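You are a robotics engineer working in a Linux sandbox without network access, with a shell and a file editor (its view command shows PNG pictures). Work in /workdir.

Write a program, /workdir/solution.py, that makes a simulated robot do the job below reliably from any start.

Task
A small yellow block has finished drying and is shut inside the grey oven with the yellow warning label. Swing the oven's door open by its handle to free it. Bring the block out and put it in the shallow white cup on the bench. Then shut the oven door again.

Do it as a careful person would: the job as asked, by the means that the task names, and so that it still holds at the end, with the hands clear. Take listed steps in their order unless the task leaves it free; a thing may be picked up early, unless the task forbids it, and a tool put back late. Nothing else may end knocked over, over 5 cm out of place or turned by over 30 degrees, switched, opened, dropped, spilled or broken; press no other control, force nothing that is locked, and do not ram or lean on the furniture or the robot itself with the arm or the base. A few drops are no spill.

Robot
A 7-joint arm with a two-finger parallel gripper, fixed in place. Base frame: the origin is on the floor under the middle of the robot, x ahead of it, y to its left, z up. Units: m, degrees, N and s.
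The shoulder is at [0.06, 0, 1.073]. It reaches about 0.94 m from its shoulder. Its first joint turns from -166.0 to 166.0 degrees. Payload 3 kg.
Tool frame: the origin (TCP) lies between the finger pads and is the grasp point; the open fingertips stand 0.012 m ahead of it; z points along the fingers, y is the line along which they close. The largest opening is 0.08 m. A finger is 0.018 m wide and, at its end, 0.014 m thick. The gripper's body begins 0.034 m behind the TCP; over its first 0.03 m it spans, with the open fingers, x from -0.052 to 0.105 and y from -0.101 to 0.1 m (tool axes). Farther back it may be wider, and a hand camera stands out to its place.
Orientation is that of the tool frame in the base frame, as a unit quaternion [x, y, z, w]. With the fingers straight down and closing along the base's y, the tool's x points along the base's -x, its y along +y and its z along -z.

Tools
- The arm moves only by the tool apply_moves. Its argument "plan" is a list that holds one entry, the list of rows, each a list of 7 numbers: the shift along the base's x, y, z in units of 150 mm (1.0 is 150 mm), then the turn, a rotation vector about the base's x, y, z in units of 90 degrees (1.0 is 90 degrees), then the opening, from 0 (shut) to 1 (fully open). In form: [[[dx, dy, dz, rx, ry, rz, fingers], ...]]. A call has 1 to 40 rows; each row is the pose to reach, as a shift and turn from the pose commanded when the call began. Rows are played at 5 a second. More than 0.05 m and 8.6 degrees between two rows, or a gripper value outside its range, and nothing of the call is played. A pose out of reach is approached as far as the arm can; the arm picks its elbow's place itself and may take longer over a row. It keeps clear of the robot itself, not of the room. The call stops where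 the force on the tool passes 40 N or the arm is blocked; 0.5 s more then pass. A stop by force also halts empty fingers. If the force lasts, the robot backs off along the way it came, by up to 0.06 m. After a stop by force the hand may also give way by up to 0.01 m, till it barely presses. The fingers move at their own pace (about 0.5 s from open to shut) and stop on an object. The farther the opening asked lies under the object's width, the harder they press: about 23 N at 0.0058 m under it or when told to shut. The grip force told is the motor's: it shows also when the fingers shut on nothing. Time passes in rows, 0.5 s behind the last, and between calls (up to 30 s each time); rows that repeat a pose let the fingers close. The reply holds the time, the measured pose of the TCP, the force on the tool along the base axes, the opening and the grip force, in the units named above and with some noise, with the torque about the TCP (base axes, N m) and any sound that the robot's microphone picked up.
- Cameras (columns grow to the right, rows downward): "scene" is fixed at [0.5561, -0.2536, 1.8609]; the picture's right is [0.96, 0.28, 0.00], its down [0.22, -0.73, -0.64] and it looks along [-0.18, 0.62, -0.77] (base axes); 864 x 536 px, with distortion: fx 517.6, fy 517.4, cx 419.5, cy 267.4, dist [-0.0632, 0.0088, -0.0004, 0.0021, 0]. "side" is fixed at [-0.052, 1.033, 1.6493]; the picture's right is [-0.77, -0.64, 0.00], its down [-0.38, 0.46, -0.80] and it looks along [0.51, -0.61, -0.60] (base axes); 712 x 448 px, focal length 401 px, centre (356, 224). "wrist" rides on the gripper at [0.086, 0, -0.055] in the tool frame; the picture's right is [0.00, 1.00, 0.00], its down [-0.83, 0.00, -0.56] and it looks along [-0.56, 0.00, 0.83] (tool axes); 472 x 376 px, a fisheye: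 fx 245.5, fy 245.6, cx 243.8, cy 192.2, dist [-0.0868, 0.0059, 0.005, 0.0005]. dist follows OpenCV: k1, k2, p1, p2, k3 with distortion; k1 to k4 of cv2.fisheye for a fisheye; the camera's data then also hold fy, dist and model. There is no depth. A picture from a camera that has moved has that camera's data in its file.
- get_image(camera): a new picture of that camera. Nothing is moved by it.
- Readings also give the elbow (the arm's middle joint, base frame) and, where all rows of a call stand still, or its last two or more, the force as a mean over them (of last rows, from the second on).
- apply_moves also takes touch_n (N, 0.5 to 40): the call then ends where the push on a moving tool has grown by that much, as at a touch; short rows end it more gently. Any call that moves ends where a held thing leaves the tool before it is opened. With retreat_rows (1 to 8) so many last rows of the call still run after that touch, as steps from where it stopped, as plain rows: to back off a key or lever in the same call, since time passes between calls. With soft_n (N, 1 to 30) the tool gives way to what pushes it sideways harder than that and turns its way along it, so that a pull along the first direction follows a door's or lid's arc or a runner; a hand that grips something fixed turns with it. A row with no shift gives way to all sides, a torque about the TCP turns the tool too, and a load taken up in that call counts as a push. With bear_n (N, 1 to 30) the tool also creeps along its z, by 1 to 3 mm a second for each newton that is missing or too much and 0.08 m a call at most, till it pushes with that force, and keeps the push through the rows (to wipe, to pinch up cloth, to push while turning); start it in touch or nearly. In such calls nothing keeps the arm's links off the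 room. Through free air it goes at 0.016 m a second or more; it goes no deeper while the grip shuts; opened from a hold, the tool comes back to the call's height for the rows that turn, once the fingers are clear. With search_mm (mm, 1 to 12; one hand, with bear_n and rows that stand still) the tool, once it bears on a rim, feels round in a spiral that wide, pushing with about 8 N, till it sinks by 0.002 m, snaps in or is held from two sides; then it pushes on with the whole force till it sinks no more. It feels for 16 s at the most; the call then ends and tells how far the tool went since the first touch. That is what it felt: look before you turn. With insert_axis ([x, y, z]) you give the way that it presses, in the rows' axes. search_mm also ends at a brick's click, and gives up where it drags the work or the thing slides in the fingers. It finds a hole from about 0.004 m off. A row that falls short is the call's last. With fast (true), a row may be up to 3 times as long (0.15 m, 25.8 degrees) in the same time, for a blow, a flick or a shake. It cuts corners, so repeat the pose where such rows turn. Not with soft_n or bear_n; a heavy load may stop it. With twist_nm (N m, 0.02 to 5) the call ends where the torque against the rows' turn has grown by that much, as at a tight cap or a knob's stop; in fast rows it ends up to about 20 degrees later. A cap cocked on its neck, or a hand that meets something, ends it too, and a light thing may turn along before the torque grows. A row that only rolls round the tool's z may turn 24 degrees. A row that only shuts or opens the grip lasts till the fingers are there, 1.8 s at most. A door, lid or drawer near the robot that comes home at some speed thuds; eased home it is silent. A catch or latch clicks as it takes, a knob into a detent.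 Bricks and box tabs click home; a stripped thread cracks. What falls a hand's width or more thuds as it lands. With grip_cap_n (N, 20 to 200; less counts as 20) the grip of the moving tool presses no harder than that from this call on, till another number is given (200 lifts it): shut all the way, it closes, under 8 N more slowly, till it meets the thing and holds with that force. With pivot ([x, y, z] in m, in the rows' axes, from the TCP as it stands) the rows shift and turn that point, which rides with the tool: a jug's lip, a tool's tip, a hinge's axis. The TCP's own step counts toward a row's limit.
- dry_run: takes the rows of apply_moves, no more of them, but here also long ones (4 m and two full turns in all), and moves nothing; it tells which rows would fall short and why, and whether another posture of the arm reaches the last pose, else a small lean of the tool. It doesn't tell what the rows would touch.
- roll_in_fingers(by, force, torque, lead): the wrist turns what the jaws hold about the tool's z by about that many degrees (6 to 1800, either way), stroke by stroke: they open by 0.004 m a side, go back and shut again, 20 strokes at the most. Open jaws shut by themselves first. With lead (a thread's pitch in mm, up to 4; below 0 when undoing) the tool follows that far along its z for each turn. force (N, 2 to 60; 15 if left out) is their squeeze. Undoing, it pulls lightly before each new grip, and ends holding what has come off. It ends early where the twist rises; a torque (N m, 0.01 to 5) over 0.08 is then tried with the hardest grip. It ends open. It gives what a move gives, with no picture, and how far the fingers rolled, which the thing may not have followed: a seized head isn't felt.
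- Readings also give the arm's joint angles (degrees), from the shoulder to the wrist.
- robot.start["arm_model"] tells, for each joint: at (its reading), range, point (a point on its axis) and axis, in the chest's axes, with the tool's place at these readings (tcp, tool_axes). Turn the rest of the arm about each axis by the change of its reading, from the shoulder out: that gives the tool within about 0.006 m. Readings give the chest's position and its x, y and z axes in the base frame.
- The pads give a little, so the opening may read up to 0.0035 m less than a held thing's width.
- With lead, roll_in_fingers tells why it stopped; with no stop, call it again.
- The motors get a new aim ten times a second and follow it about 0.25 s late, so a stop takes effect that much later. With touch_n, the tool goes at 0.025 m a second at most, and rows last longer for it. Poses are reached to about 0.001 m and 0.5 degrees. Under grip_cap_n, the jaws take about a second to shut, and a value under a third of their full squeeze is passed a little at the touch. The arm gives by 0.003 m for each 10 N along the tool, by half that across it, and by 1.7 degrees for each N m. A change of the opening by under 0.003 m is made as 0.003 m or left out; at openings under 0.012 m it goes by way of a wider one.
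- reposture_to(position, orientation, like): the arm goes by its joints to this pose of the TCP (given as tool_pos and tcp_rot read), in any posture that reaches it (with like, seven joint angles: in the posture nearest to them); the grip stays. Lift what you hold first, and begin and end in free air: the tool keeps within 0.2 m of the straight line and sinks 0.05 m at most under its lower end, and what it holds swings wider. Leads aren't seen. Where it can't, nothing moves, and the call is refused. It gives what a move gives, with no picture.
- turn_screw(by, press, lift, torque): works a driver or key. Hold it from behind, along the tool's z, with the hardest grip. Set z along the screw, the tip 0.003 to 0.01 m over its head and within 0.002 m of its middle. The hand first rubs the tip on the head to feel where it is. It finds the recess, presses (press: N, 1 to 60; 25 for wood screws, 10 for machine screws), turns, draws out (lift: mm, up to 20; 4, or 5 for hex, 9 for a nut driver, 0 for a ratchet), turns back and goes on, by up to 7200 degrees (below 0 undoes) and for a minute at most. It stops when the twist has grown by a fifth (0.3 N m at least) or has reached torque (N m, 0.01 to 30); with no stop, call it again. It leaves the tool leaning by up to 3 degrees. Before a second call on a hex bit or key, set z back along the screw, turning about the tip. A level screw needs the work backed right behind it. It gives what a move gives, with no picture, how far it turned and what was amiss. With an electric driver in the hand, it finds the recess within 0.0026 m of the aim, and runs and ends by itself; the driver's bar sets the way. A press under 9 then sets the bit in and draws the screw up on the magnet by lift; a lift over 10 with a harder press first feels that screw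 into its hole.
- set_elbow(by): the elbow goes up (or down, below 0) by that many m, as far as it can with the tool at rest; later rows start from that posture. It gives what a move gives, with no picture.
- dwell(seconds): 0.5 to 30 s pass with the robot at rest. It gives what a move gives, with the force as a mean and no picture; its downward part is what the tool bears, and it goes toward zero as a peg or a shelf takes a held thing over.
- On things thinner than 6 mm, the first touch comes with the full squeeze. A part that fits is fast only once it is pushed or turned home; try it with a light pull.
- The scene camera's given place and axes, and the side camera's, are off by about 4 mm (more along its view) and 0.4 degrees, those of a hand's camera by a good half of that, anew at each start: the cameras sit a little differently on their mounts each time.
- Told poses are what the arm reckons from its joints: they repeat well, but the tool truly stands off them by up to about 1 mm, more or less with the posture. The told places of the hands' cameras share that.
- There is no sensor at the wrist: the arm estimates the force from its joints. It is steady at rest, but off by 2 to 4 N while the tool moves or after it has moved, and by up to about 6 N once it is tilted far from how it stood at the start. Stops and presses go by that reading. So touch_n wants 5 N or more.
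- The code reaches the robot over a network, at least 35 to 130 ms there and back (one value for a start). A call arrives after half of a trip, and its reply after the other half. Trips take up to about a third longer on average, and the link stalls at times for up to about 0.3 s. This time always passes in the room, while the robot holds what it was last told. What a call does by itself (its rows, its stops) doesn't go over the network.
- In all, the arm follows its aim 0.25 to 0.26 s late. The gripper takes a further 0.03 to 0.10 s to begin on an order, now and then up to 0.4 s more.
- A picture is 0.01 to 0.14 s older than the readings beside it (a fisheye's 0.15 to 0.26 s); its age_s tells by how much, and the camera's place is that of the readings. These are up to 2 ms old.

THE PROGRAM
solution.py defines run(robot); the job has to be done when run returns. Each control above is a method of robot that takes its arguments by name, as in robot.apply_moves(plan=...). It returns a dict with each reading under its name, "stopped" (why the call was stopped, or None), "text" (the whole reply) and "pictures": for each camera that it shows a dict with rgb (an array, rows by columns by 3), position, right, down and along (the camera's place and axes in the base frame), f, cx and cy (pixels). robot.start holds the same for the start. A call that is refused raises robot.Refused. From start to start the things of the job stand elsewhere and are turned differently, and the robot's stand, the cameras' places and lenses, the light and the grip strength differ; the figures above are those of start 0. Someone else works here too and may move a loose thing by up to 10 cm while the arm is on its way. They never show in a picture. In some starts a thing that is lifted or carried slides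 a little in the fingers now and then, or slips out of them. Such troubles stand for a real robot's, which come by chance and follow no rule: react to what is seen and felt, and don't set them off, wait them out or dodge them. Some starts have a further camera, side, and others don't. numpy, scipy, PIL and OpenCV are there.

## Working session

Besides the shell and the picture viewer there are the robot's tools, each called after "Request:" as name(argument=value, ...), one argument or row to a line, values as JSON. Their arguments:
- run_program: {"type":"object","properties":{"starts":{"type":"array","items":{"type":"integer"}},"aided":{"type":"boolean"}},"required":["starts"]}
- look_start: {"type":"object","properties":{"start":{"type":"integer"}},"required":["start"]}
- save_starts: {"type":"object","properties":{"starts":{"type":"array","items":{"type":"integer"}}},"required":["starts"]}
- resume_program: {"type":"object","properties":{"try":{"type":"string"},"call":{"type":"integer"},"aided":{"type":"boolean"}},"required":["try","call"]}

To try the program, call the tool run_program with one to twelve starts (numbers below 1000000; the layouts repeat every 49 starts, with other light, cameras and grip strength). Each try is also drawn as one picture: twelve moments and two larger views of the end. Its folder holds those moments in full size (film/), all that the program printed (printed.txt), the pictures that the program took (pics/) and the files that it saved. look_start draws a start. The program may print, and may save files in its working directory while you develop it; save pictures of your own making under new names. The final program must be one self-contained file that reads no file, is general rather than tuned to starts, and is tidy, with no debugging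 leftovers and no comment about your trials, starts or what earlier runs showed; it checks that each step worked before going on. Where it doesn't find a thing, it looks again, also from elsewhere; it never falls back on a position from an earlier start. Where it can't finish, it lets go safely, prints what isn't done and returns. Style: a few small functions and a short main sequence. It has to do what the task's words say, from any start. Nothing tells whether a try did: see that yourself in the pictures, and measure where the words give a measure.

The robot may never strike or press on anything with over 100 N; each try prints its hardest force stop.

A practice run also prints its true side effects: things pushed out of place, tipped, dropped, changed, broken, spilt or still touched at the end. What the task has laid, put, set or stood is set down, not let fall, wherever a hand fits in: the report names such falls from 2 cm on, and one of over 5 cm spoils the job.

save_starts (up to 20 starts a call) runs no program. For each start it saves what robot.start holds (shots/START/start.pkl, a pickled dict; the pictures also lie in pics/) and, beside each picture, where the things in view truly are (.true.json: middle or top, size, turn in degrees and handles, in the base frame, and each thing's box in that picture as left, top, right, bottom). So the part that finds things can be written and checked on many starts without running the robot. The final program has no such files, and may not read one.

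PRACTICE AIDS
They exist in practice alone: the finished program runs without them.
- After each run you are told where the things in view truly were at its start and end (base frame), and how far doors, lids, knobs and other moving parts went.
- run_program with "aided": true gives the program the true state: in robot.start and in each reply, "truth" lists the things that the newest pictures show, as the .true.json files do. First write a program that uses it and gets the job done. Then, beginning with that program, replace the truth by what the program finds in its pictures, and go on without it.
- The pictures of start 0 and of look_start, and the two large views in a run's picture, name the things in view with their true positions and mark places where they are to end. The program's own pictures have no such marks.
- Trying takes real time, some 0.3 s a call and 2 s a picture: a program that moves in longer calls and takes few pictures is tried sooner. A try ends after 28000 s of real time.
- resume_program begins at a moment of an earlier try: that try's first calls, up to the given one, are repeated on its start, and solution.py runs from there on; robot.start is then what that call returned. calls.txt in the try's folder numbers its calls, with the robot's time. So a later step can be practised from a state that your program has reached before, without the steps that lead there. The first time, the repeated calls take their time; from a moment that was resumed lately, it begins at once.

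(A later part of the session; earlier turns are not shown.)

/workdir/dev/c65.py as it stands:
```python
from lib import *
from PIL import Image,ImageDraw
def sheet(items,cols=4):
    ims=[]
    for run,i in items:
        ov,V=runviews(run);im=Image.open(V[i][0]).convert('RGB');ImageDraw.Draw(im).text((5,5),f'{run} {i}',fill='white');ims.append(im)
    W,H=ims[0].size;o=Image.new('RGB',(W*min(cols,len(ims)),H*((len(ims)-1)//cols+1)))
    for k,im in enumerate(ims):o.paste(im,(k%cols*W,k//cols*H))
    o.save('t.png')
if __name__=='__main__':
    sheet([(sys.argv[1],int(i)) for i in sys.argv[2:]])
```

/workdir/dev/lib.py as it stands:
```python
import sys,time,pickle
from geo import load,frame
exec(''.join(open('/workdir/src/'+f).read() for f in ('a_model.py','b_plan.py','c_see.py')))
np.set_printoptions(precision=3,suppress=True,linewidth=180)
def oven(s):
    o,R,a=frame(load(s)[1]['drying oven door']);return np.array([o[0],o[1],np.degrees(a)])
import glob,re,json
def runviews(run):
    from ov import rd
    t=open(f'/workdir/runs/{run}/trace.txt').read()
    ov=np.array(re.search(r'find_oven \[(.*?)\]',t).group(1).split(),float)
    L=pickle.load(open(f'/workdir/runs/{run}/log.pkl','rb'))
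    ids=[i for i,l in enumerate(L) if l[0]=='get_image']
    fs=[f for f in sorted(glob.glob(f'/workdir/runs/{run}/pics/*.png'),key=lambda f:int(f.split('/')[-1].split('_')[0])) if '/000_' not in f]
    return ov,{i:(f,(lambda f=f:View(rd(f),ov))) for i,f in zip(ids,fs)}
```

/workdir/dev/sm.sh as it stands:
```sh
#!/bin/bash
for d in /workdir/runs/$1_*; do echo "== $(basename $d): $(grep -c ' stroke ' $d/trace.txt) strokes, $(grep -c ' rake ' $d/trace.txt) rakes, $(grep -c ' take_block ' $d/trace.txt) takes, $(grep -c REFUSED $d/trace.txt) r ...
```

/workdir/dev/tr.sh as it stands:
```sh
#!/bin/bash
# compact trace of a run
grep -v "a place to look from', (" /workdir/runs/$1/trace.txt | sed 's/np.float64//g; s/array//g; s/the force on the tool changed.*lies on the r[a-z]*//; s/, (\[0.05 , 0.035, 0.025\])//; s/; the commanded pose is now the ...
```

Request:
run_program(
  starts=[1090,1097,1103,1107,1110,1115,1128,1132,1138,1139,1146,1152],
)

```text
start 1090: the program ran to its end; ended at 669 s after 297 calls; force stops 0; side effects: none; picture: runs/072_start1090/film.png
truly, at the start (base frame, m): drying oven door middle [0.819, 0.152, 1.073], turned to 0.0 degrees (shut 0.0, open 110.0); glue cup top [0.63, 0.514, 0.804], turned -11.0 degrees
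truly, at the end (base frame, m): drying oven door middle [0.819, 0.152, 1.073], turned to -0.0 degrees (shut 0.0, open 110.0); glue block middle [0.63, 0.512, 0.816], turned -167.0 degrees; glue cup top [0.63, 0.514, 0.804], turned -11.0 degrees; board sample middle [0.645, -0.181, 0.802], turned -90.0 degrees; board sample middle [0.638, -0.38, 0.802], turned -90.0 degrees; pressure gauge needle middle [0.776, -0.365, 0.875], turned to -0.0 degrees (shut 0.0, open 270.0); pump button middle [0.794, -0.48, 0.895], slid to -0.0 (shut 0.0, open 0.003); gauge zero button middle [0.794, -0.54, 0.895], slid to -0.0 (shut 0.0, open 0.003); board sample middle [0.638, -0.58, 0.802], turned -90.0 degrees
truly, parts that move: drying oven door turns from 0 (shut) to 110 (open) degrees: 0 at the start, 0 to 104.5 on the way, -0 at the end; drying oven power switch turns from -12 (shut) to 12 (open) degrees: -12 at the start, -12 to -12 on the way, -12 at the end; sample balance side door slides from 0 (shut) to 108 (open) mm: 0 at the start, 0 to 0 on the way, 0 at the end; sample balance tare button slides from 0 (shut) to 2 (open) mm: -0 at the start, -0 to -0 on the way, -0 at the end; pressure gauge needle turns from 0 (shut) to 270 (open) degrees: -0 at the start, -0 to -0 on the way, -0 at the end; sample clamp lever turns from 0 (shut) to 80 (open) degrees: 0 at the start, 0 to 0 on the way, 0 at the end; pump button slides from 0 (shut) to 3 (open) mm: -0 at the start, -0 to -0 on the way, -0 at the end; gauge zero button slides from 0 (shut) to 3 (open) mm: -0 at the start, -0 to -0 on the way, -0 at the end
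The block lies in the cup and the oven is shut.

start 1097: the program ran to its end; ended at 639 s after 295 calls; force stops 0; side effects: none; picture: runs/072_start1097/film.png
truly, at the start (base frame, m): drying oven door middle [0.869, 0.152, 1.073], turned to 0.0 degrees (shut 0.0, open 110.0); glue cup top [0.734, 0.408, 0.804], turned -107.0 degrees
truly, at the end (base frame, m): drying oven door middle [0.869, 0.152, 1.073], turned to 0.0 degrees (shut 0.0, open 110.0); glue block middle [0.741, 0.408, 0.816], turned -177.0 degrees; glue cup top [0.734, 0.408, 0.804], turned -107.0 degrees; board sample middle [0.693, -0.183, 0.802], turned -90.0 degrees; board sample middle [0.688, -0.38, 0.802], turned -90.0 degrees; pressure gauge needle middle [0.826, -0.365, 0.875], turned to -0.0 degrees (shut 0.0, open 270.0); pump button middle [0.844, -0.48, 0.895], slid to -0.0 (shut 0.0, open 0.003); gauge zero button middle [0.844, -0.54, 0.895], slid to -0.0 (shut 0.0, open 0.003); board sample middle [0.688, -0.58, 0.802], turned -90.0 degrees
truly, parts that move: drying oven door turns from 0 (shut) to 110 (open) degrees: 0 at the start, 0 to 104.8 on the way, 0 at the end; small made-up carton front flap turns from 0 (shut) to 150 (open) degrees: 100 at the start, 100 to 100 on the way, 100 at the end; drying oven power switch turns from -12 (shut) to 12 (open) degrees: -12 at the start, -12 to -12 on the way, -12 at the end; small made-up carton right flap turns from 0 (shut) to 150 (open) degrees: 100 at the start, 100 to 100 on the way, 100 at the end; sample balance side door slides from 0 (shut) to 108 (open) mm: 0 at the start, 0 to 0 on the way, 0 at the end; sample balance tare button slides from 0 (shut) to 2 (open) mm: -0 at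 the start, -0 to -0 on the way, -0 at the end; pressure gauge needle turns from 0 (shut) to 270 (open) degrees: -0 at the start, -0 to -0 on the way, -0 at the end; pump button slides from 0 (shut) to 3 (open) mm: -0 at the start, -0 to -0 on the way, -0 at the end
The block lies in the cup and the oven is shut.

start 1103: the program ran to its end; ended at 998 s after 455 calls; force stops 0; side effects: none; picture: runs/072_start1103/film.png
truly, at the start (base frame, m): drying oven door middle [0.869, 0.102, 1.073], turned to 0.0 degrees (shut 0.0, open 110.0); glue cup top [0.795, 0.286, 0.804], turned 83.0 degrees
truly, at the end (base frame, m): drying oven door middle [0.869, 0.102, 1.073], turned to -0.0 degrees (shut 0.0, open 110.0); glue block middle [0.803, 0.287, 0.816], turned -168.0 degrees; glue cup top [0.795, 0.286, 0.804], turned 83.0 degrees; board sample middle [0.692, -0.231, 0.802], turned -90.0 degrees; pressure gauge needle middle [0.826, -0.415, 0.875], turned to -0.0 degrees (shut 0.0, open 270.0); board sample middle [0.688, -0.43, 0.802], turned -90.0 degrees; sample clamp ring middle [0.988, -0.53, 1.042], slid to 0.0 (shut 0.0, open 0.042); board sample middle [0.688, -0.63, 0.802], turned -90.0 degrees
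truly, parts that move: drying oven door turns from 0 (shut) to 110 (open) degrees: 0 at the start, 0 to 105.1 on the way, -0 at the end; drying oven power switch turns from -12 (shut) to 12 (open) degrees: -12 at the start, -12 to -12 on the way, -12 at the end; sample balance side door slides from 0 (shut) to 108 (open) mm: 0 at the start, 0 to 0 on the way, 0 at the end; sample balance tare button slides from 0 (shut) to 2 (open) mm: -0 at the start, -0 to -0 on the way, -0 at the end; pressure gauge needle turns from 0 (shut) to 270 (open) degrees: -0 at the start, -0 to -0 on the way, -0 at the end; pump button slides from 0 (shut) to 3 (open) mm: -0 at the start, -0 to -0 on the way, -0 at the end; gauge zero button slides from 0 (shut) to 3 (open) mm: -0 at the start, -0 to -0 on the way, -0 at the end; sample clamp ring slides from 0 (shut) to 42 (open) mm: 0 at the start, 0 to 0 on the way, 0 at the end
Trouble with the block: the arm was stopped on its way: the held thing left the tool; the commanded pose is now the measured one
The block lies in the cup and the oven is shut.

start 1107: the program ran to its end; ended at 699 s after 317 calls; force stops 0; side effects: none; picture: runs/072_start1107/film.png
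truly, at the start (base frame, m): drying oven door middle [0.651, -0.506, 1.073], turned to 0.0 degrees (shut 0.0, open 110.0); glue cup top [0.85, -0.243, 0.804], turned 39.0 degrees
truly, at the end (base frame, m): drying oven door middle [0.651, -0.506, 1.073], turned to 0.0 degrees (shut 0.0, open 110.0); glue block middle [0.852, -0.245, 0.816], turned -159.0 degrees; glue cup top [0.85, -0.243, 0.804], turned 39.0 degrees; board sample middle [0.289, -0.617, 0.802], turned -136.0 degrees; board sample middle [0.147, -0.755, 0.802], turned -135.0 degrees; pressure gauge needle middle [0.256, -0.842, 0.875], turned to -0.0 degrees (shut 0.0, open 270.0); pump button middle [0.187, -0.936, 0.895], slid to -0.0 (shut 0.0, open 0.003); gauge zero button middle [0.144, -0.979, 0.895], slid to -0.0 (shut 0.0, open 0.003); board sample middle [0.006, -0.897, 0.802], turned -135.0 degrees; board strength tester power switch middle [0.097, -1.024, 0.894], turned to -12.0 degrees (shut -12.0, open 12.0)
truly, parts that move: drying oven door turns from 0 (shut) to 110 (open) degrees: 0 at the start, 0 to 105 on the way, 0 at the end; drying oven power switch turns from -12 (shut) to 12 (open) degrees: -12 at the start, -12 to -12 on the way, -12 at the end; sample balance side door slides from 0 (shut) to 108 (open) mm: 0 at the start, 0 to 0 on the way, 0 at the end; sample balance tare button slides from 0 (shut) to 2 (open) mm: -0 at the start, -0 to -0 on the way, -0 at the end; pressure gauge needle turns from 0 (shut) to 270 (open) degrees: -0 at the start, -0 to -0 on the way, -0 at the end; pump button slides from 0 (shut) to 3 (open) mm: -0 at the start, -0 to -0 on the way, -0 at the end; gauge zero button slides from 0 (shut) to 3 (open) mm: -0 at the start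, -0 to -0 on the way, -0 at the end; sample clamp ring slides from 0 (shut) to 42 (open) mm: 0 at the start, 0 to 0 on the way, 0 at the end
Trouble with the block: the arm was stopped on its way: stopped in row 5: the held thing left the tool; the commanded pose is now the measured one
The block has slipped from the fingers.
Trouble with the block: the arm was stopped on its way: the held thing left the tool; the commanded pose is now the measured one
The block has slipped from the fingers.
The block lies in the cup and the oven is shut.

start 1110: the program ran to its end; ended at 660 s after 300 calls; force stops 0; side effects: none; picture: runs/072_start1110/film.png
truly, at the start (base frame, m): drying oven door middle [0.819, 0.152, 1.073], turned to 0.0 degrees (shut 0.0, open 110.0); glue cup top [0.715, 0.455, 0.804], turned -91.0 degrees
truly, at the end (base frame, m): drying oven door middle [0.819, 0.152, 1.073], turned to -0.0 degrees (shut 0.0, open 110.0); glue block middle [0.718, 0.452, 0.816], turned 49.0 degrees; glue cup top [0.716, 0.454, 0.804], turned -91.0 degrees; board sample middle [0.642, -0.184, 0.802], turned -90.0 degrees; pressure gauge needle middle [0.776, -0.365, 0.875], turned to -0.0 degrees (shut 0.0, open 270.0); board sample middle [0.638, -0.38, 0.802], turned -90.0 degrees; pump button middle [0.794, -0.48, 0.895], slid to -0.0 (shut 0.0, open 0.003); gauge zero button middle [0.794, -0.54, 0.895], slid to -0.0 (shut 0.0, open 0.003); sample clamp ring middle [0.938, -0.48, 1.042], slid to 0.0 (shut 0.0, open 0.042)
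truly, parts that move: drying oven door turns from 0 (shut) to 110 (open) degrees: 0 at the start, 0 to 104.9 on the way, -0 at the end; small made-up carton front flap turns from 0 (shut) to 150 (open) degrees: 100 at the start, 100 to 100 on the way, 100 at the end; drying oven power switch turns from -12 (shut) to 12 (open) degrees: -12 at the start, -12 to -12 on the way, -12 at the end; small made-up carton right flap turns from 0 (shut) to 150 (open) degrees: 100 at the start, 100 to 100 on the way, 100 at the end; sample balance side door slides from 0 (shut) to 108 (open) mm: 0 at the start, 0 to 0 on the way, 0 at the end; sample balance tare button slides from 0 (shut) to 2 (open) mm: -0 at the start, -0 to -0 on the way, -0 at the end; sample clamp lever turns from 0 (shut) to 80 (open) degrees: 0 at the start, 0 to 0 on the way, 0 at the end; pressure gauge needle turns from 0 (shut) to 270 (open) degrees: -0 at the start, -0 to -0 on the way, -0 at the end
The block lies in the cup and the oven is shut.

start 1115: the program ran to its end; ended at 715 s after 328 calls; force stops 0; side effects: none; picture: runs/072_start1115/film.png
truly, at the start (base frame, m): drying oven door middle [0.869, 0.102, 1.073], turned to 0.0 degrees (shut 0.0, open 110.0); glue cup top [0.663, 0.422, 0.804], turned 8.0 degrees
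truly, at the end (base frame, m): drying oven door middle [0.869, 0.102, 1.073], turned to -0.0 degrees (shut 0.0, open 110.0); glue block middle [0.665, 0.421, 0.816], turned -152.0 degrees; glue cup top [0.663, 0.422, 0.804], turned 8.0 degrees; board sample middle [0.693, -0.233, 0.802], turned -90.0 degrees; pressure gauge needle middle [0.826, -0.415, 0.875], turned to -0.0 degrees (shut 0.0, open 270.0); board sample middle [0.688, -0.43, 0.802], turned -90.0 degrees; sample clamp ring middle [0.988, -0.53, 1.042], slid to 0.0 (shut 0.0, open 0.042); board sample middle [0.688, -0.63, 0.802], turned -90.0 degrees
truly, parts that move: drying oven door turns from 0 (shut) to 110 (open) degrees: 0 at the start, 0 to 104.8 on the way, -0 at the end; small made-up carton front flap turns from 0 (shut) to 150 (open) degrees: 100 at the start, 100 to 100 on the way, 100 at the end; drying oven power switch turns from -12 (shut) to 12 (open) degrees: -12 at the start, -12 to -12 on the way, -12 at the end; sample balance side door slides from 0 (shut) to 108 (open) mm: 0 at the start, 0 to 0 on the way, 0 at the end; sample balance tare button slides from 0 (shut) to 2 (open) mm: -0 at the start, -0 to -0 on the way, -0 at the end; pressure gauge needle turns from 0 (shut) to 270 (open) degrees: -0 at the start, -0 to -0 on the way, -0 at the end; pump button slides from 0 (shut) to 3 (open) mm: -0 at the start, -0 to -0 on the way, -0 at the end; gauge zero button slides from 0 (shut) to 3 (open) mm: -0 at the start, -0 to -0 on the way, -0 at the end
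Trouble with the block: the arm was stopped on its way: the held thing left the tool; the commanded pose is now the measured one
The block has slipped from the fingers.
The block lies in the cup and the oven is shut.

start 1128: the program ran to its end; ended at 644 s after 297 calls; force stops 0; side effects: none; picture: runs/072_start1128/film.png
truly, at the start (base frame, m): drying oven door middle [0.869, 0.152, 1.073], turned to 0.0 degrees (shut 0.0, open 110.0); glue cup top [0.802, 0.45, 0.804], turned 108.0 degrees
truly, at the end (base frame, m): drying oven door middle [0.869, 0.152, 1.073], turned to -0.0 degrees (shut 0.0, open 110.0); glue block middle [0.812, 0.443, 0.816], turned -57.0 degrees; glue cup top [0.804, 0.451, 0.804], turned 109.0 degrees; board sample middle [0.692, -0.184, 0.802], turned -90.0 degrees; board sample middle [0.688, -0.38, 0.802], turned -90.0 degrees; pressure gauge needle middle [0.826, -0.365, 0.875], turned to -0.0 degrees (shut 0.0, open 270.0); pump button middle [0.844, -0.48, 0.895], slid to -0.0 (shut 0.0, open 0.003); gauge zero button middle [0.844, -0.54, 0.895], slid to -0.0 (shut 0.0, open 0.003); board sample middle [0.688, -0.58, 0.802], turned -90.0 degrees
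truly, parts that move: drying oven door turns from 0 (shut) to 110 (open) degrees: 0 at the start, 0 to 105.3 on the way, -0 at the end; small made-up carton front flap turns from 0 (shut) to 150 (open) degrees: 100 at the start, 100 to 100 on the way, 100 at the end; drying oven power switch turns from -12 (shut) to 12 (open) degrees: -12 at the start, -12 to -12 on the way, -12 at the end; sample balance side door slides from 0 (shut) to 108 (open) mm: 0 at the start, 0 to 0 on the way, 0 at the end; sample balance tare button slides from 0 (shut) to 2 (open) mm: -0 at the start, -0 to -0 on the way, -0 at the end; small made-up carton right flap turns from 0 (shut) to 150 (open) degrees: 100 at the start, 100 to 100 on the way, 100 at the end; small made-up carton left flap turns from 0 (shut) to 150 (open) degrees: 100 at the start, 100 to 100 on the way, 100 at the end; drying oven wall switch turns from -12 (shut) to 12 (open) degrees: 12 at the start, 12 to 12 on the way, 12 at the end
Trouble with the block: the arm was stopped on its way: stopped in row 6: the held thing left the tool; the commanded pose is now the measured one
The block has slipped from the fingers.
The block lies in the cup and the oven is shut.

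start 1132: the program ran to its end; ended at 654 s after 293 calls; force stops 0; side effects: none; picture: runs/072_start1132/film.png
truly, at the start (base frame, m): drying oven door middle [0.869, 0.202, 1.073], turned to 0.0 degrees (shut 0.0, open 110.0); glue cup top [0.648, 0.496, 0.804], turned -154.0 degrees
truly, at the end (base frame, m): drying oven door middle [0.869, 0.202, 1.073], turned to 0.0 degrees (shut 0.0, open 110.0); glue block middle [0.645, 0.495, 0.816], turned -11.0 degrees; glue cup top [0.648, 0.496, 0.804], turned -155.0 degrees; board sample middle [0.693, -0.133, 0.802], turned -90.0 degrees; board sample middle [0.688, -0.33, 0.802], turned -90.0 degrees; pressure gauge needle middle [0.826, -0.315, 0.875], turned to -0.0 degrees (shut 0.0, open 270.0); pump button middle [0.844, -0.43, 0.895], slid to -0.0 (shut 0.0, open 0.003); gauge zero button middle [0.844, -0.49, 0.895], slid to -0.0 (shut 0.0, open 0.003); board sample middle [0.688, -0.53, 0.802], turned -90.0 degrees
truly, parts that move: drying oven door turns from 0 (shut) to 110 (open) degrees: 0 at the start, 0 to 104.9 on the way, 0 at the end; small made-up carton front flap turns from 0 (shut) to 150 (open) degrees: 100 at the start, 100 to 100 on the way, 100 at the end; drying oven power switch turns from -12 (shut) to 12 (open) degrees: -12 at the start, -12 to -12 on the way, -12 at the end; sample balance side door slides from 0 (shut) to 108 (open) mm: 0 at the start, 0 to 0 on the way, 0 at the end; sample balance tare button slides from 0 (shut) to 2 (open) mm: -0 at the start, -0 to -0 on the way, -0 at the end; sample clamp lever turns from 0 (shut) to 80 (open) degrees: 0 at the start, 0 to 0 on the way, 0 at the end; pressure gauge needle turns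 from 0 (shut) to 270 (open) degrees: -0 at the start, -0 to -0 on the way, -0 at the end; pump button slides from 0 (shut) to 3 (open) mm: -0 at the start, -0 to -0 on the way, -0 at the end
The block lies in the cup and the oven is shut.

start 1138: the program ran to its end; ended at 630 s after 286 calls; force stops 0; side effects: none; picture: runs/072_start1138/film.png
truly, at the start (base frame, m): drying oven door middle [0.869, 0.202, 1.073], turned to 0.0 degrees (shut 0.0, open 110.0); glue cup top [0.74, 0.425, 0.804], turned -79.0 degrees
truly, at the end (base frame, m): drying oven door middle [0.869, 0.202, 1.073], turned to 0.0 degrees (shut 0.0, open 110.0); glue block middle [0.739, 0.425, 0.816], turned 100.0 degrees; glue cup top [0.74, 0.425, 0.804], turned -78.0 degrees; board sample middle [0.688, -0.132, 0.802], turned -90.0 degrees; board sample middle [0.688, -0.33, 0.802], turned -90.0 degrees; pressure gauge needle middle [0.826, -0.315, 0.875], turned to -0.0 degrees (shut 0.0, open 270.0); pump button middle [0.844, -0.43, 0.895], slid to -0.0 (shut 0.0, open 0.003); board sample middle [0.688, -0.53, 0.802], turned -90.0 degrees; gauge zero button middle [0.844, -0.49, 0.895], slid to -0.0 (shut 0.0, open 0.003)
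truly, parts that move: drying oven door turns from 0 (shut) to 110 (open) degrees: 0 at the start, 0 to 104.3 on the way, 0 at the end; small made-up carton front flap turns from 0 (shut) to 150 (open) degrees: 100 at the start, 100 to 100 on the way, 100 at the end; drying oven power switch turns from -12 (shut) to 12 (open) degrees: -12 at the start, -12 to -12 on the way, -12 at the end; sample balance side door slides from 0 (shut) to 108 (open) mm: 0 at the start, 0 to 0 on the way, 0 at the end; sample balance tare button slides from 0 (shut) to 2 (open) mm: -0 at the start, -0 to -0 on the way, -0 at the end; pressure gauge needle turns from 0 (shut) to 270 (open) degrees: -0 at the start, -0 to -0 on the way, -0 at the end; pump button slides from 0 (shut) to 3 (open) mm: -0 at the start, -0 to -0 on the way, -0 at the end; gauge zero button slides from 0 (shut) to 3 (open) mm: -0 at the start, -0 to -0 on the way, -0 at the end
The block lies in the cup and the oven is shut.

start 1139: the program ran to its end; ended at 673 s after 294 calls; force stops 0; side effects: none; picture: runs/072_start1139/film.png
truly, at the start (base frame, m): drying oven door middle [0.819, 0.152, 1.073], turned to 0.0 degrees (shut 0.0, open 110.0); glue cup top [0.63, 0.514, 0.804], turned -11.0 degrees
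truly, at the end (base frame, m): drying oven door middle [0.819, 0.152, 1.073], turned to -0.0 degrees (shut 0.0, open 110.0); board sample middle [0.644, -0.184, 0.802], turned -90.0 degrees; pressure gauge needle middle [0.776, -0.365, 0.875], turned to -0.0 degrees (shut 0.0, open 270.0); board sample middle [0.638, -0.38, 0.802], turned -90.0 degrees; pump button middle [0.794, -0.48, 0.895], slid to -0.0 (shut 0.0, open 0.003); gauge zero button middle [0.794, -0.54, 0.895], slid to -0.0 (shut 0.0, open 0.003); sample clamp ring middle [0.938, -0.48, 1.042], slid to 0.0 (shut 0.0, open 0.042); board sample middle [0.638, -0.58, 0.802], turned -90.0 degrees
truly, parts that move: drying oven door turns from 0 (shut) to 110 (open) degrees: 0 at the start, 0 to 105.5 on the way, -0 at the end; small made-up carton front flap turns from 0 (shut) to 150 (open) degrees: 100 at the start, 100 to 100 on the way, 100 at the end; drying oven power switch turns from -12 (shut) to 12 (open) degrees: -12 at the start, -12 to -12 on the way, -12 at the end; sample balance side door slides from 0 (shut) to 108 (open) mm: 0 at the start, 0 to 0 on the way, 0 at the end; sample balance tare button slides from 0 (shut) to 2 (open) mm: -0 at the start, -0 to -0 on the way, -0 at the end; sample clamp lever turns from 0 (shut) to 80 (open) degrees: 0 at the start, 0 to 0 on the way, 0 at the end; small made-up carton right flap turns from 0 (shut) to 150 (open) degrees: 100 at the start, 100 to 100 on the way, 100 at the end; pump button slides from 0 (shut) to 3 (open) mm: -0 at the start, -0 to -0 on the way, -0 at the end
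The block lies in the cup and the oven is shut.

start 1146: the program ran to its end; ended at 663 s after 303 calls; force stops 0; side effects: none; picture: runs/072_start1146/film.png
truly, at the start (base frame, m): drying oven door middle [0.869, 0.152, 1.073], turned to 0.0 degrees (shut 0.0, open 110.0); glue cup top [0.734, 0.408, 0.804], turned -107.0 degrees
truly, at the end (base frame, m): drying oven door middle [0.869, 0.152, 1.073], turned to 0.0 degrees (shut 0.0, open 110.0); glue block middle [0.739, 0.399, 0.816], turned -172.0 degrees; glue cup top [0.738, 0.411, 0.804], turned -100.0 degrees; board sample middle [0.697, -0.181, 0.802], turned -90.0 degrees; board sample middle [0.688, -0.38, 0.802], turned -90.0 degrees; pressure gauge needle middle [0.826, -0.365, 0.875], turned to -0.0 degrees (shut 0.0, open 270.0); pump button middle [0.844, -0.48, 0.895], slid to -0.0 (shut 0.0, open 0.003); gauge zero button middle [0.844, -0.54, 0.895], slid to -0.0 (shut 0.0, open 0.003); board sample middle [0.688, -0.58, 0.802], turned -90.0 degrees
truly, parts that move: drying oven door turns from 0 (shut) to 110 (open) degrees: 0 at the start, 0 to 105.6 on the way, 0 at the end; small made-up carton front flap turns from 0 (shut) to 150 (open) degrees: 100 at the start, 100 to 100 on the way, 100 at the end; drying oven power switch turns from -12 (shut) to 12 (open) degrees: -12 at the start, -12 to -12 on the way, -12 at the end; sample balance side door slides from 0 (shut) to 108 (open) mm: 0 at the start, 0 to 0 on the way, 0 at the end; sample balance tare button slides from 0 (shut) to 2 (open) mm: -0 at the start, -0 to -0 on the way, -0 at the end; sample clamp lever turns from 0 (shut) to 80 (open) degrees: 0 at the start, 0 to 0 on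 the way, 0 at the end; pressure gauge needle turns from 0 (shut) to 270 (open) degrees: -0 at the start, -0 to -0 on the way, -0 at the end; pump button slides from 0 (shut) to 3 (open) mm: -0 at the start, -0 to -0 on the way, -0 at the end
Trouble with the block: the block is not where it was
Trouble with the block: the arm was stopped on its way: the held thing left the tool; the commanded pose is now the measured one
The block has slipped from the fingers.
The block lies in the cup and the oven is shut.

start 1152: the program ran to its end; ended at 718 s after 327 calls; force stops 0; side effects: none; picture: runs/072_start1152/film.png
truly, at the start (base frame, m): drying oven door middle [0.869, 0.102, 1.073], turned to 0.0 degrees (shut 0.0, open 110.0); glue cup top [0.795, 0.286, 0.804], turned 83.0 degrees
truly, at the end (base frame, m): drying oven door middle [0.869, 0.102, 1.073], turned to -0.0 degrees (shut 0.0, open 110.0); glue block middle [0.797, 0.285, 0.816], turned -164.0 degrees; glue cup top [0.795, 0.286, 0.804], turned 83.0 degrees; board sample middle [0.689, -0.23, 0.802], turned -90.0 degrees; pressure gauge needle middle [0.826, -0.415, 0.875], turned to -0.0 degrees (shut 0.0, open 270.0); board sample middle [0.688, -0.43, 0.802], turned -90.0 degrees; sample clamp ring middle [0.988, -0.53, 1.042], slid to 0.0 (shut 0.0, open 0.042); board sample middle [0.688, -0.63, 0.802], turned -90.0 degrees
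truly, parts that move: drying oven door turns from 0 (shut) to 110 (open) degrees: 0 at the start, 0 to 105.9 on the way, -0 at the end; drying oven power switch turns from -12 (shut) to 12 (open) degrees: -12 at the start, -12 to -12 on the way, -12 at the end; sample balance side door slides from 0 (shut) to 108 (open) mm: 0 at the start, 0 to 0 on the way, 0 at the end; sample balance tare button slides from 0 (shut) to 2 (open) mm: -0 at the start, -0 to -0 on the way, -0 at the end; pressure gauge needle turns from 0 (shut) to 270 (open) degrees: -0 at the start, -0 to -0 on the way, -0 at the end; pump button slides from 0 (shut) to 3 (open) mm: -0 at the start, -0 to -0 on the way, -0 at the end; sample clamp ring slides from 0 (shut) to 42 (open) mm: 0 at the start, 0 to 0 on the way, 0 at the end; gauge zero button slides from 0 (shut) to 3 (open) mm: -0 at the start, -0 to -0 on the way, -0 at the end
The block lies in the cup and the oven is shut.
```

```bash
cd /workdir/dev; ./sm.sh 072 | grep "^==" | cut -c1-110; ./tr.sh 072_start1139 | grep "spot_block\|spot_cup" | tail -3; ./tr.sh 072_start1103 200 | grep "spot_card\|swivel\|flip\|rake" | sed 's/\(\.[0-9]\{3\}\)[0-9]*/\1/g' | cut -c1-120; n=$(./tr.sh 072_start1139 | grep spot_block | tail -1 | cut -d' ' -f1); python c65.py 072_start1139 $n
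```

```text
== 072_start1090: 1 strokes, 1 rakes, 2 takes, 0 refused, Fmax 10, cpu 134 calls 298, door ((-0.6), (([ 0.004,
== 072_start1097: 1 strokes, 1 rakes, 2 takes, 0 refused, Fmax 9, cpu 124 calls 296, door ((0.6), (([ 0.   , -
== 072_start1103: 2 strokes, 2 rakes, 2 takes, 0 refused, Fmax 8, cpu 198 calls 456, door ((0.2), (([ 0.   , -
== 072_start1107: 1 strokes, 1 rakes, 4 takes, 0 refused, Fmax 8, cpu 146 calls 318, door ((0.2), (([ 0.   , -
== 072_start1110: 1 strokes, 1 rakes, 2 takes, 0 refused, Fmax 6, cpu 128 calls 301, door ((1.0), (([-0.003,  
== 072_start1115: 1 strokes, 1 rakes, 2 takes, 0 refused, Fmax 7, cpu 139 calls 329, door ((1.6), (([-0.002,  
== 072_start1128: 1 strokes, 1 rakes, 2 takes, 0 refused, Fmax 7, cpu 130 calls 298, door ((1.0), (([-0.001,  
== 072_start1132: 1 strokes, 1 rakes, 2 takes, 0 refused, Fmax 4, cpu 127 calls 294, door ((0.8), (([-0.002,  
== 072_start1138: 1 strokes, 1 rakes, 2 takes, 0 refused, Fmax 8, cpu 131 calls 287, door ((0.6), (([-0.001,  
== 072_start1139: 1 strokes, 1 rakes, 2 takes, 0 refused, Fmax 6, cpu 129 calls 295, door ((-0.4), (([-0.   , 
== 072_start1146: 1 strokes, 1 rakes, 3 takes, 0 refused, Fmax 9, cpu 134 calls 304, door ((0.4), (([-0.   , -
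== 072_start1152: 2 strokes, 1 rakes, 2 takes, 0 refused, Fmax 10, cpu 139 calls 328, door ((1.2), (([-0.005, 
211 spot_cup [-0.18   0.577  0.845] 0.0s
220 spot_cup [-0.177  0.575  0.845] 0.0s
220 spot_block (([-0.177,  0.575,  0.817]), 0) 0.0s
74 spot_card Card(x=(-0.172), y=(-0.123), yaw=(0.170), quarters=np.int64(0)) 0.1s
87 spot_card Card(x=(-0.170), y=(0.057), yaw=(-0.032), quarters=np.int64(0)) 0.1s
100 spot_card Card(x=(-0.166), y=(0.199), yaw=(-0.641), quarters=np.int64(0)) 0.1s
135 spot_card Card(x=(-0.251), y=(0.198), yaw=(-0.350), quarters=np.int64(0)) 0.0s
152 rake TROUBLE the arm was stopped on its way: the held thing left the tool
164 spot_card Card(x=(-0.135), y=(0.189), yaw=(13.456), quarters=None) 0.0s
177 spot_card Card(x=(-0.252), y=(0.197), yaw=(-0.216), quarters=None) 0.0s
221 rake ('Fmax 6', 0.030) 36.2s
306 spot_card Card(x=(-0.237), y=(0.202), yaw=(4.306), quarters=None) 0.1s
319 spot_card Card(x=(-0.251), y=(0.206), yaw=(-0.552), quarters=None) 0.0s
339 flip_card ('Fmax 6', 0.030) 6.6s
347 spot_card Card(x=(-0.230), y=(0.202), yaw=(44.150), quarters=np.int64(1)) 0.1s
360 spot_card Card(x=(-0.248), y=(0.202), yaw=(44.352), quarters=np.int64(1)) 0.0s
372 swivel_card ('Fmax 8', 0.030) 3.0s
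378 spot_card Card(x=(-0.247), y=(0.200), yaw=(-1.971), quarters=np.int64(1)) 0.0s
388 swivel_card ('Fmax 5', 0.030) 2.7s
396 spot_card Card(x=(-0.244), y=(0.202), yaw=(27.804), quarters=np.int64(0)) 0.1s
407 swivel_card ('Fmax 8', 0.030) 2.8s
412 spot_card Card(x=(-0.246), y=(0.201), yaw=(2.759), quarters=np.int64(0)) 0.1s
425 spot_card Card(x=(-0.171), y=(0.199), yaw=(-0.819), quarters=np.int64(0)) 0.1s
438 spot_card Card(x=(-0.171), y=(0.018), yaw=(-0.550), quarters=np.int64(0)) 0.0s
451 spot_card Card(x=(-0.169), y=(-0.125), yaw=(-0.277), quarters=np.int64(0)) 0.1s
455 spot_card Card(x=(-0.168), y=(-0.124), yaw=(-0.174), quarters=np.int64(0)) 0.1s
```

View /workdir/dev/t.png

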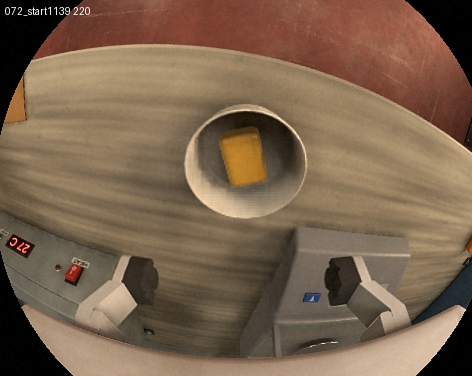

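```bash
cd /workdir; cp -r src dev/src_072; cat src/*.py > solution.py; python dev/unused.py; wc -l solution.py; awk 'length>120' solution.py | wc -l; grep -n "open(\|pickle\|truth\|import " solution.py; python -m pyflakes solution.py 2>&1 | head
```

```text
unused global run
long plan_transfer 28
1469 lines; longest 119 []
[] []
[]
1468 solution.py
0
8:import itertools
9:from collections import namedtuple
10:from contextlib import contextmanager
12:import cv2
13:import numpy as np
14:from scipy.optimize import least_squares
15:from scipy.spatial.transform import Rotation
python3.13: No module named pyflakes
```

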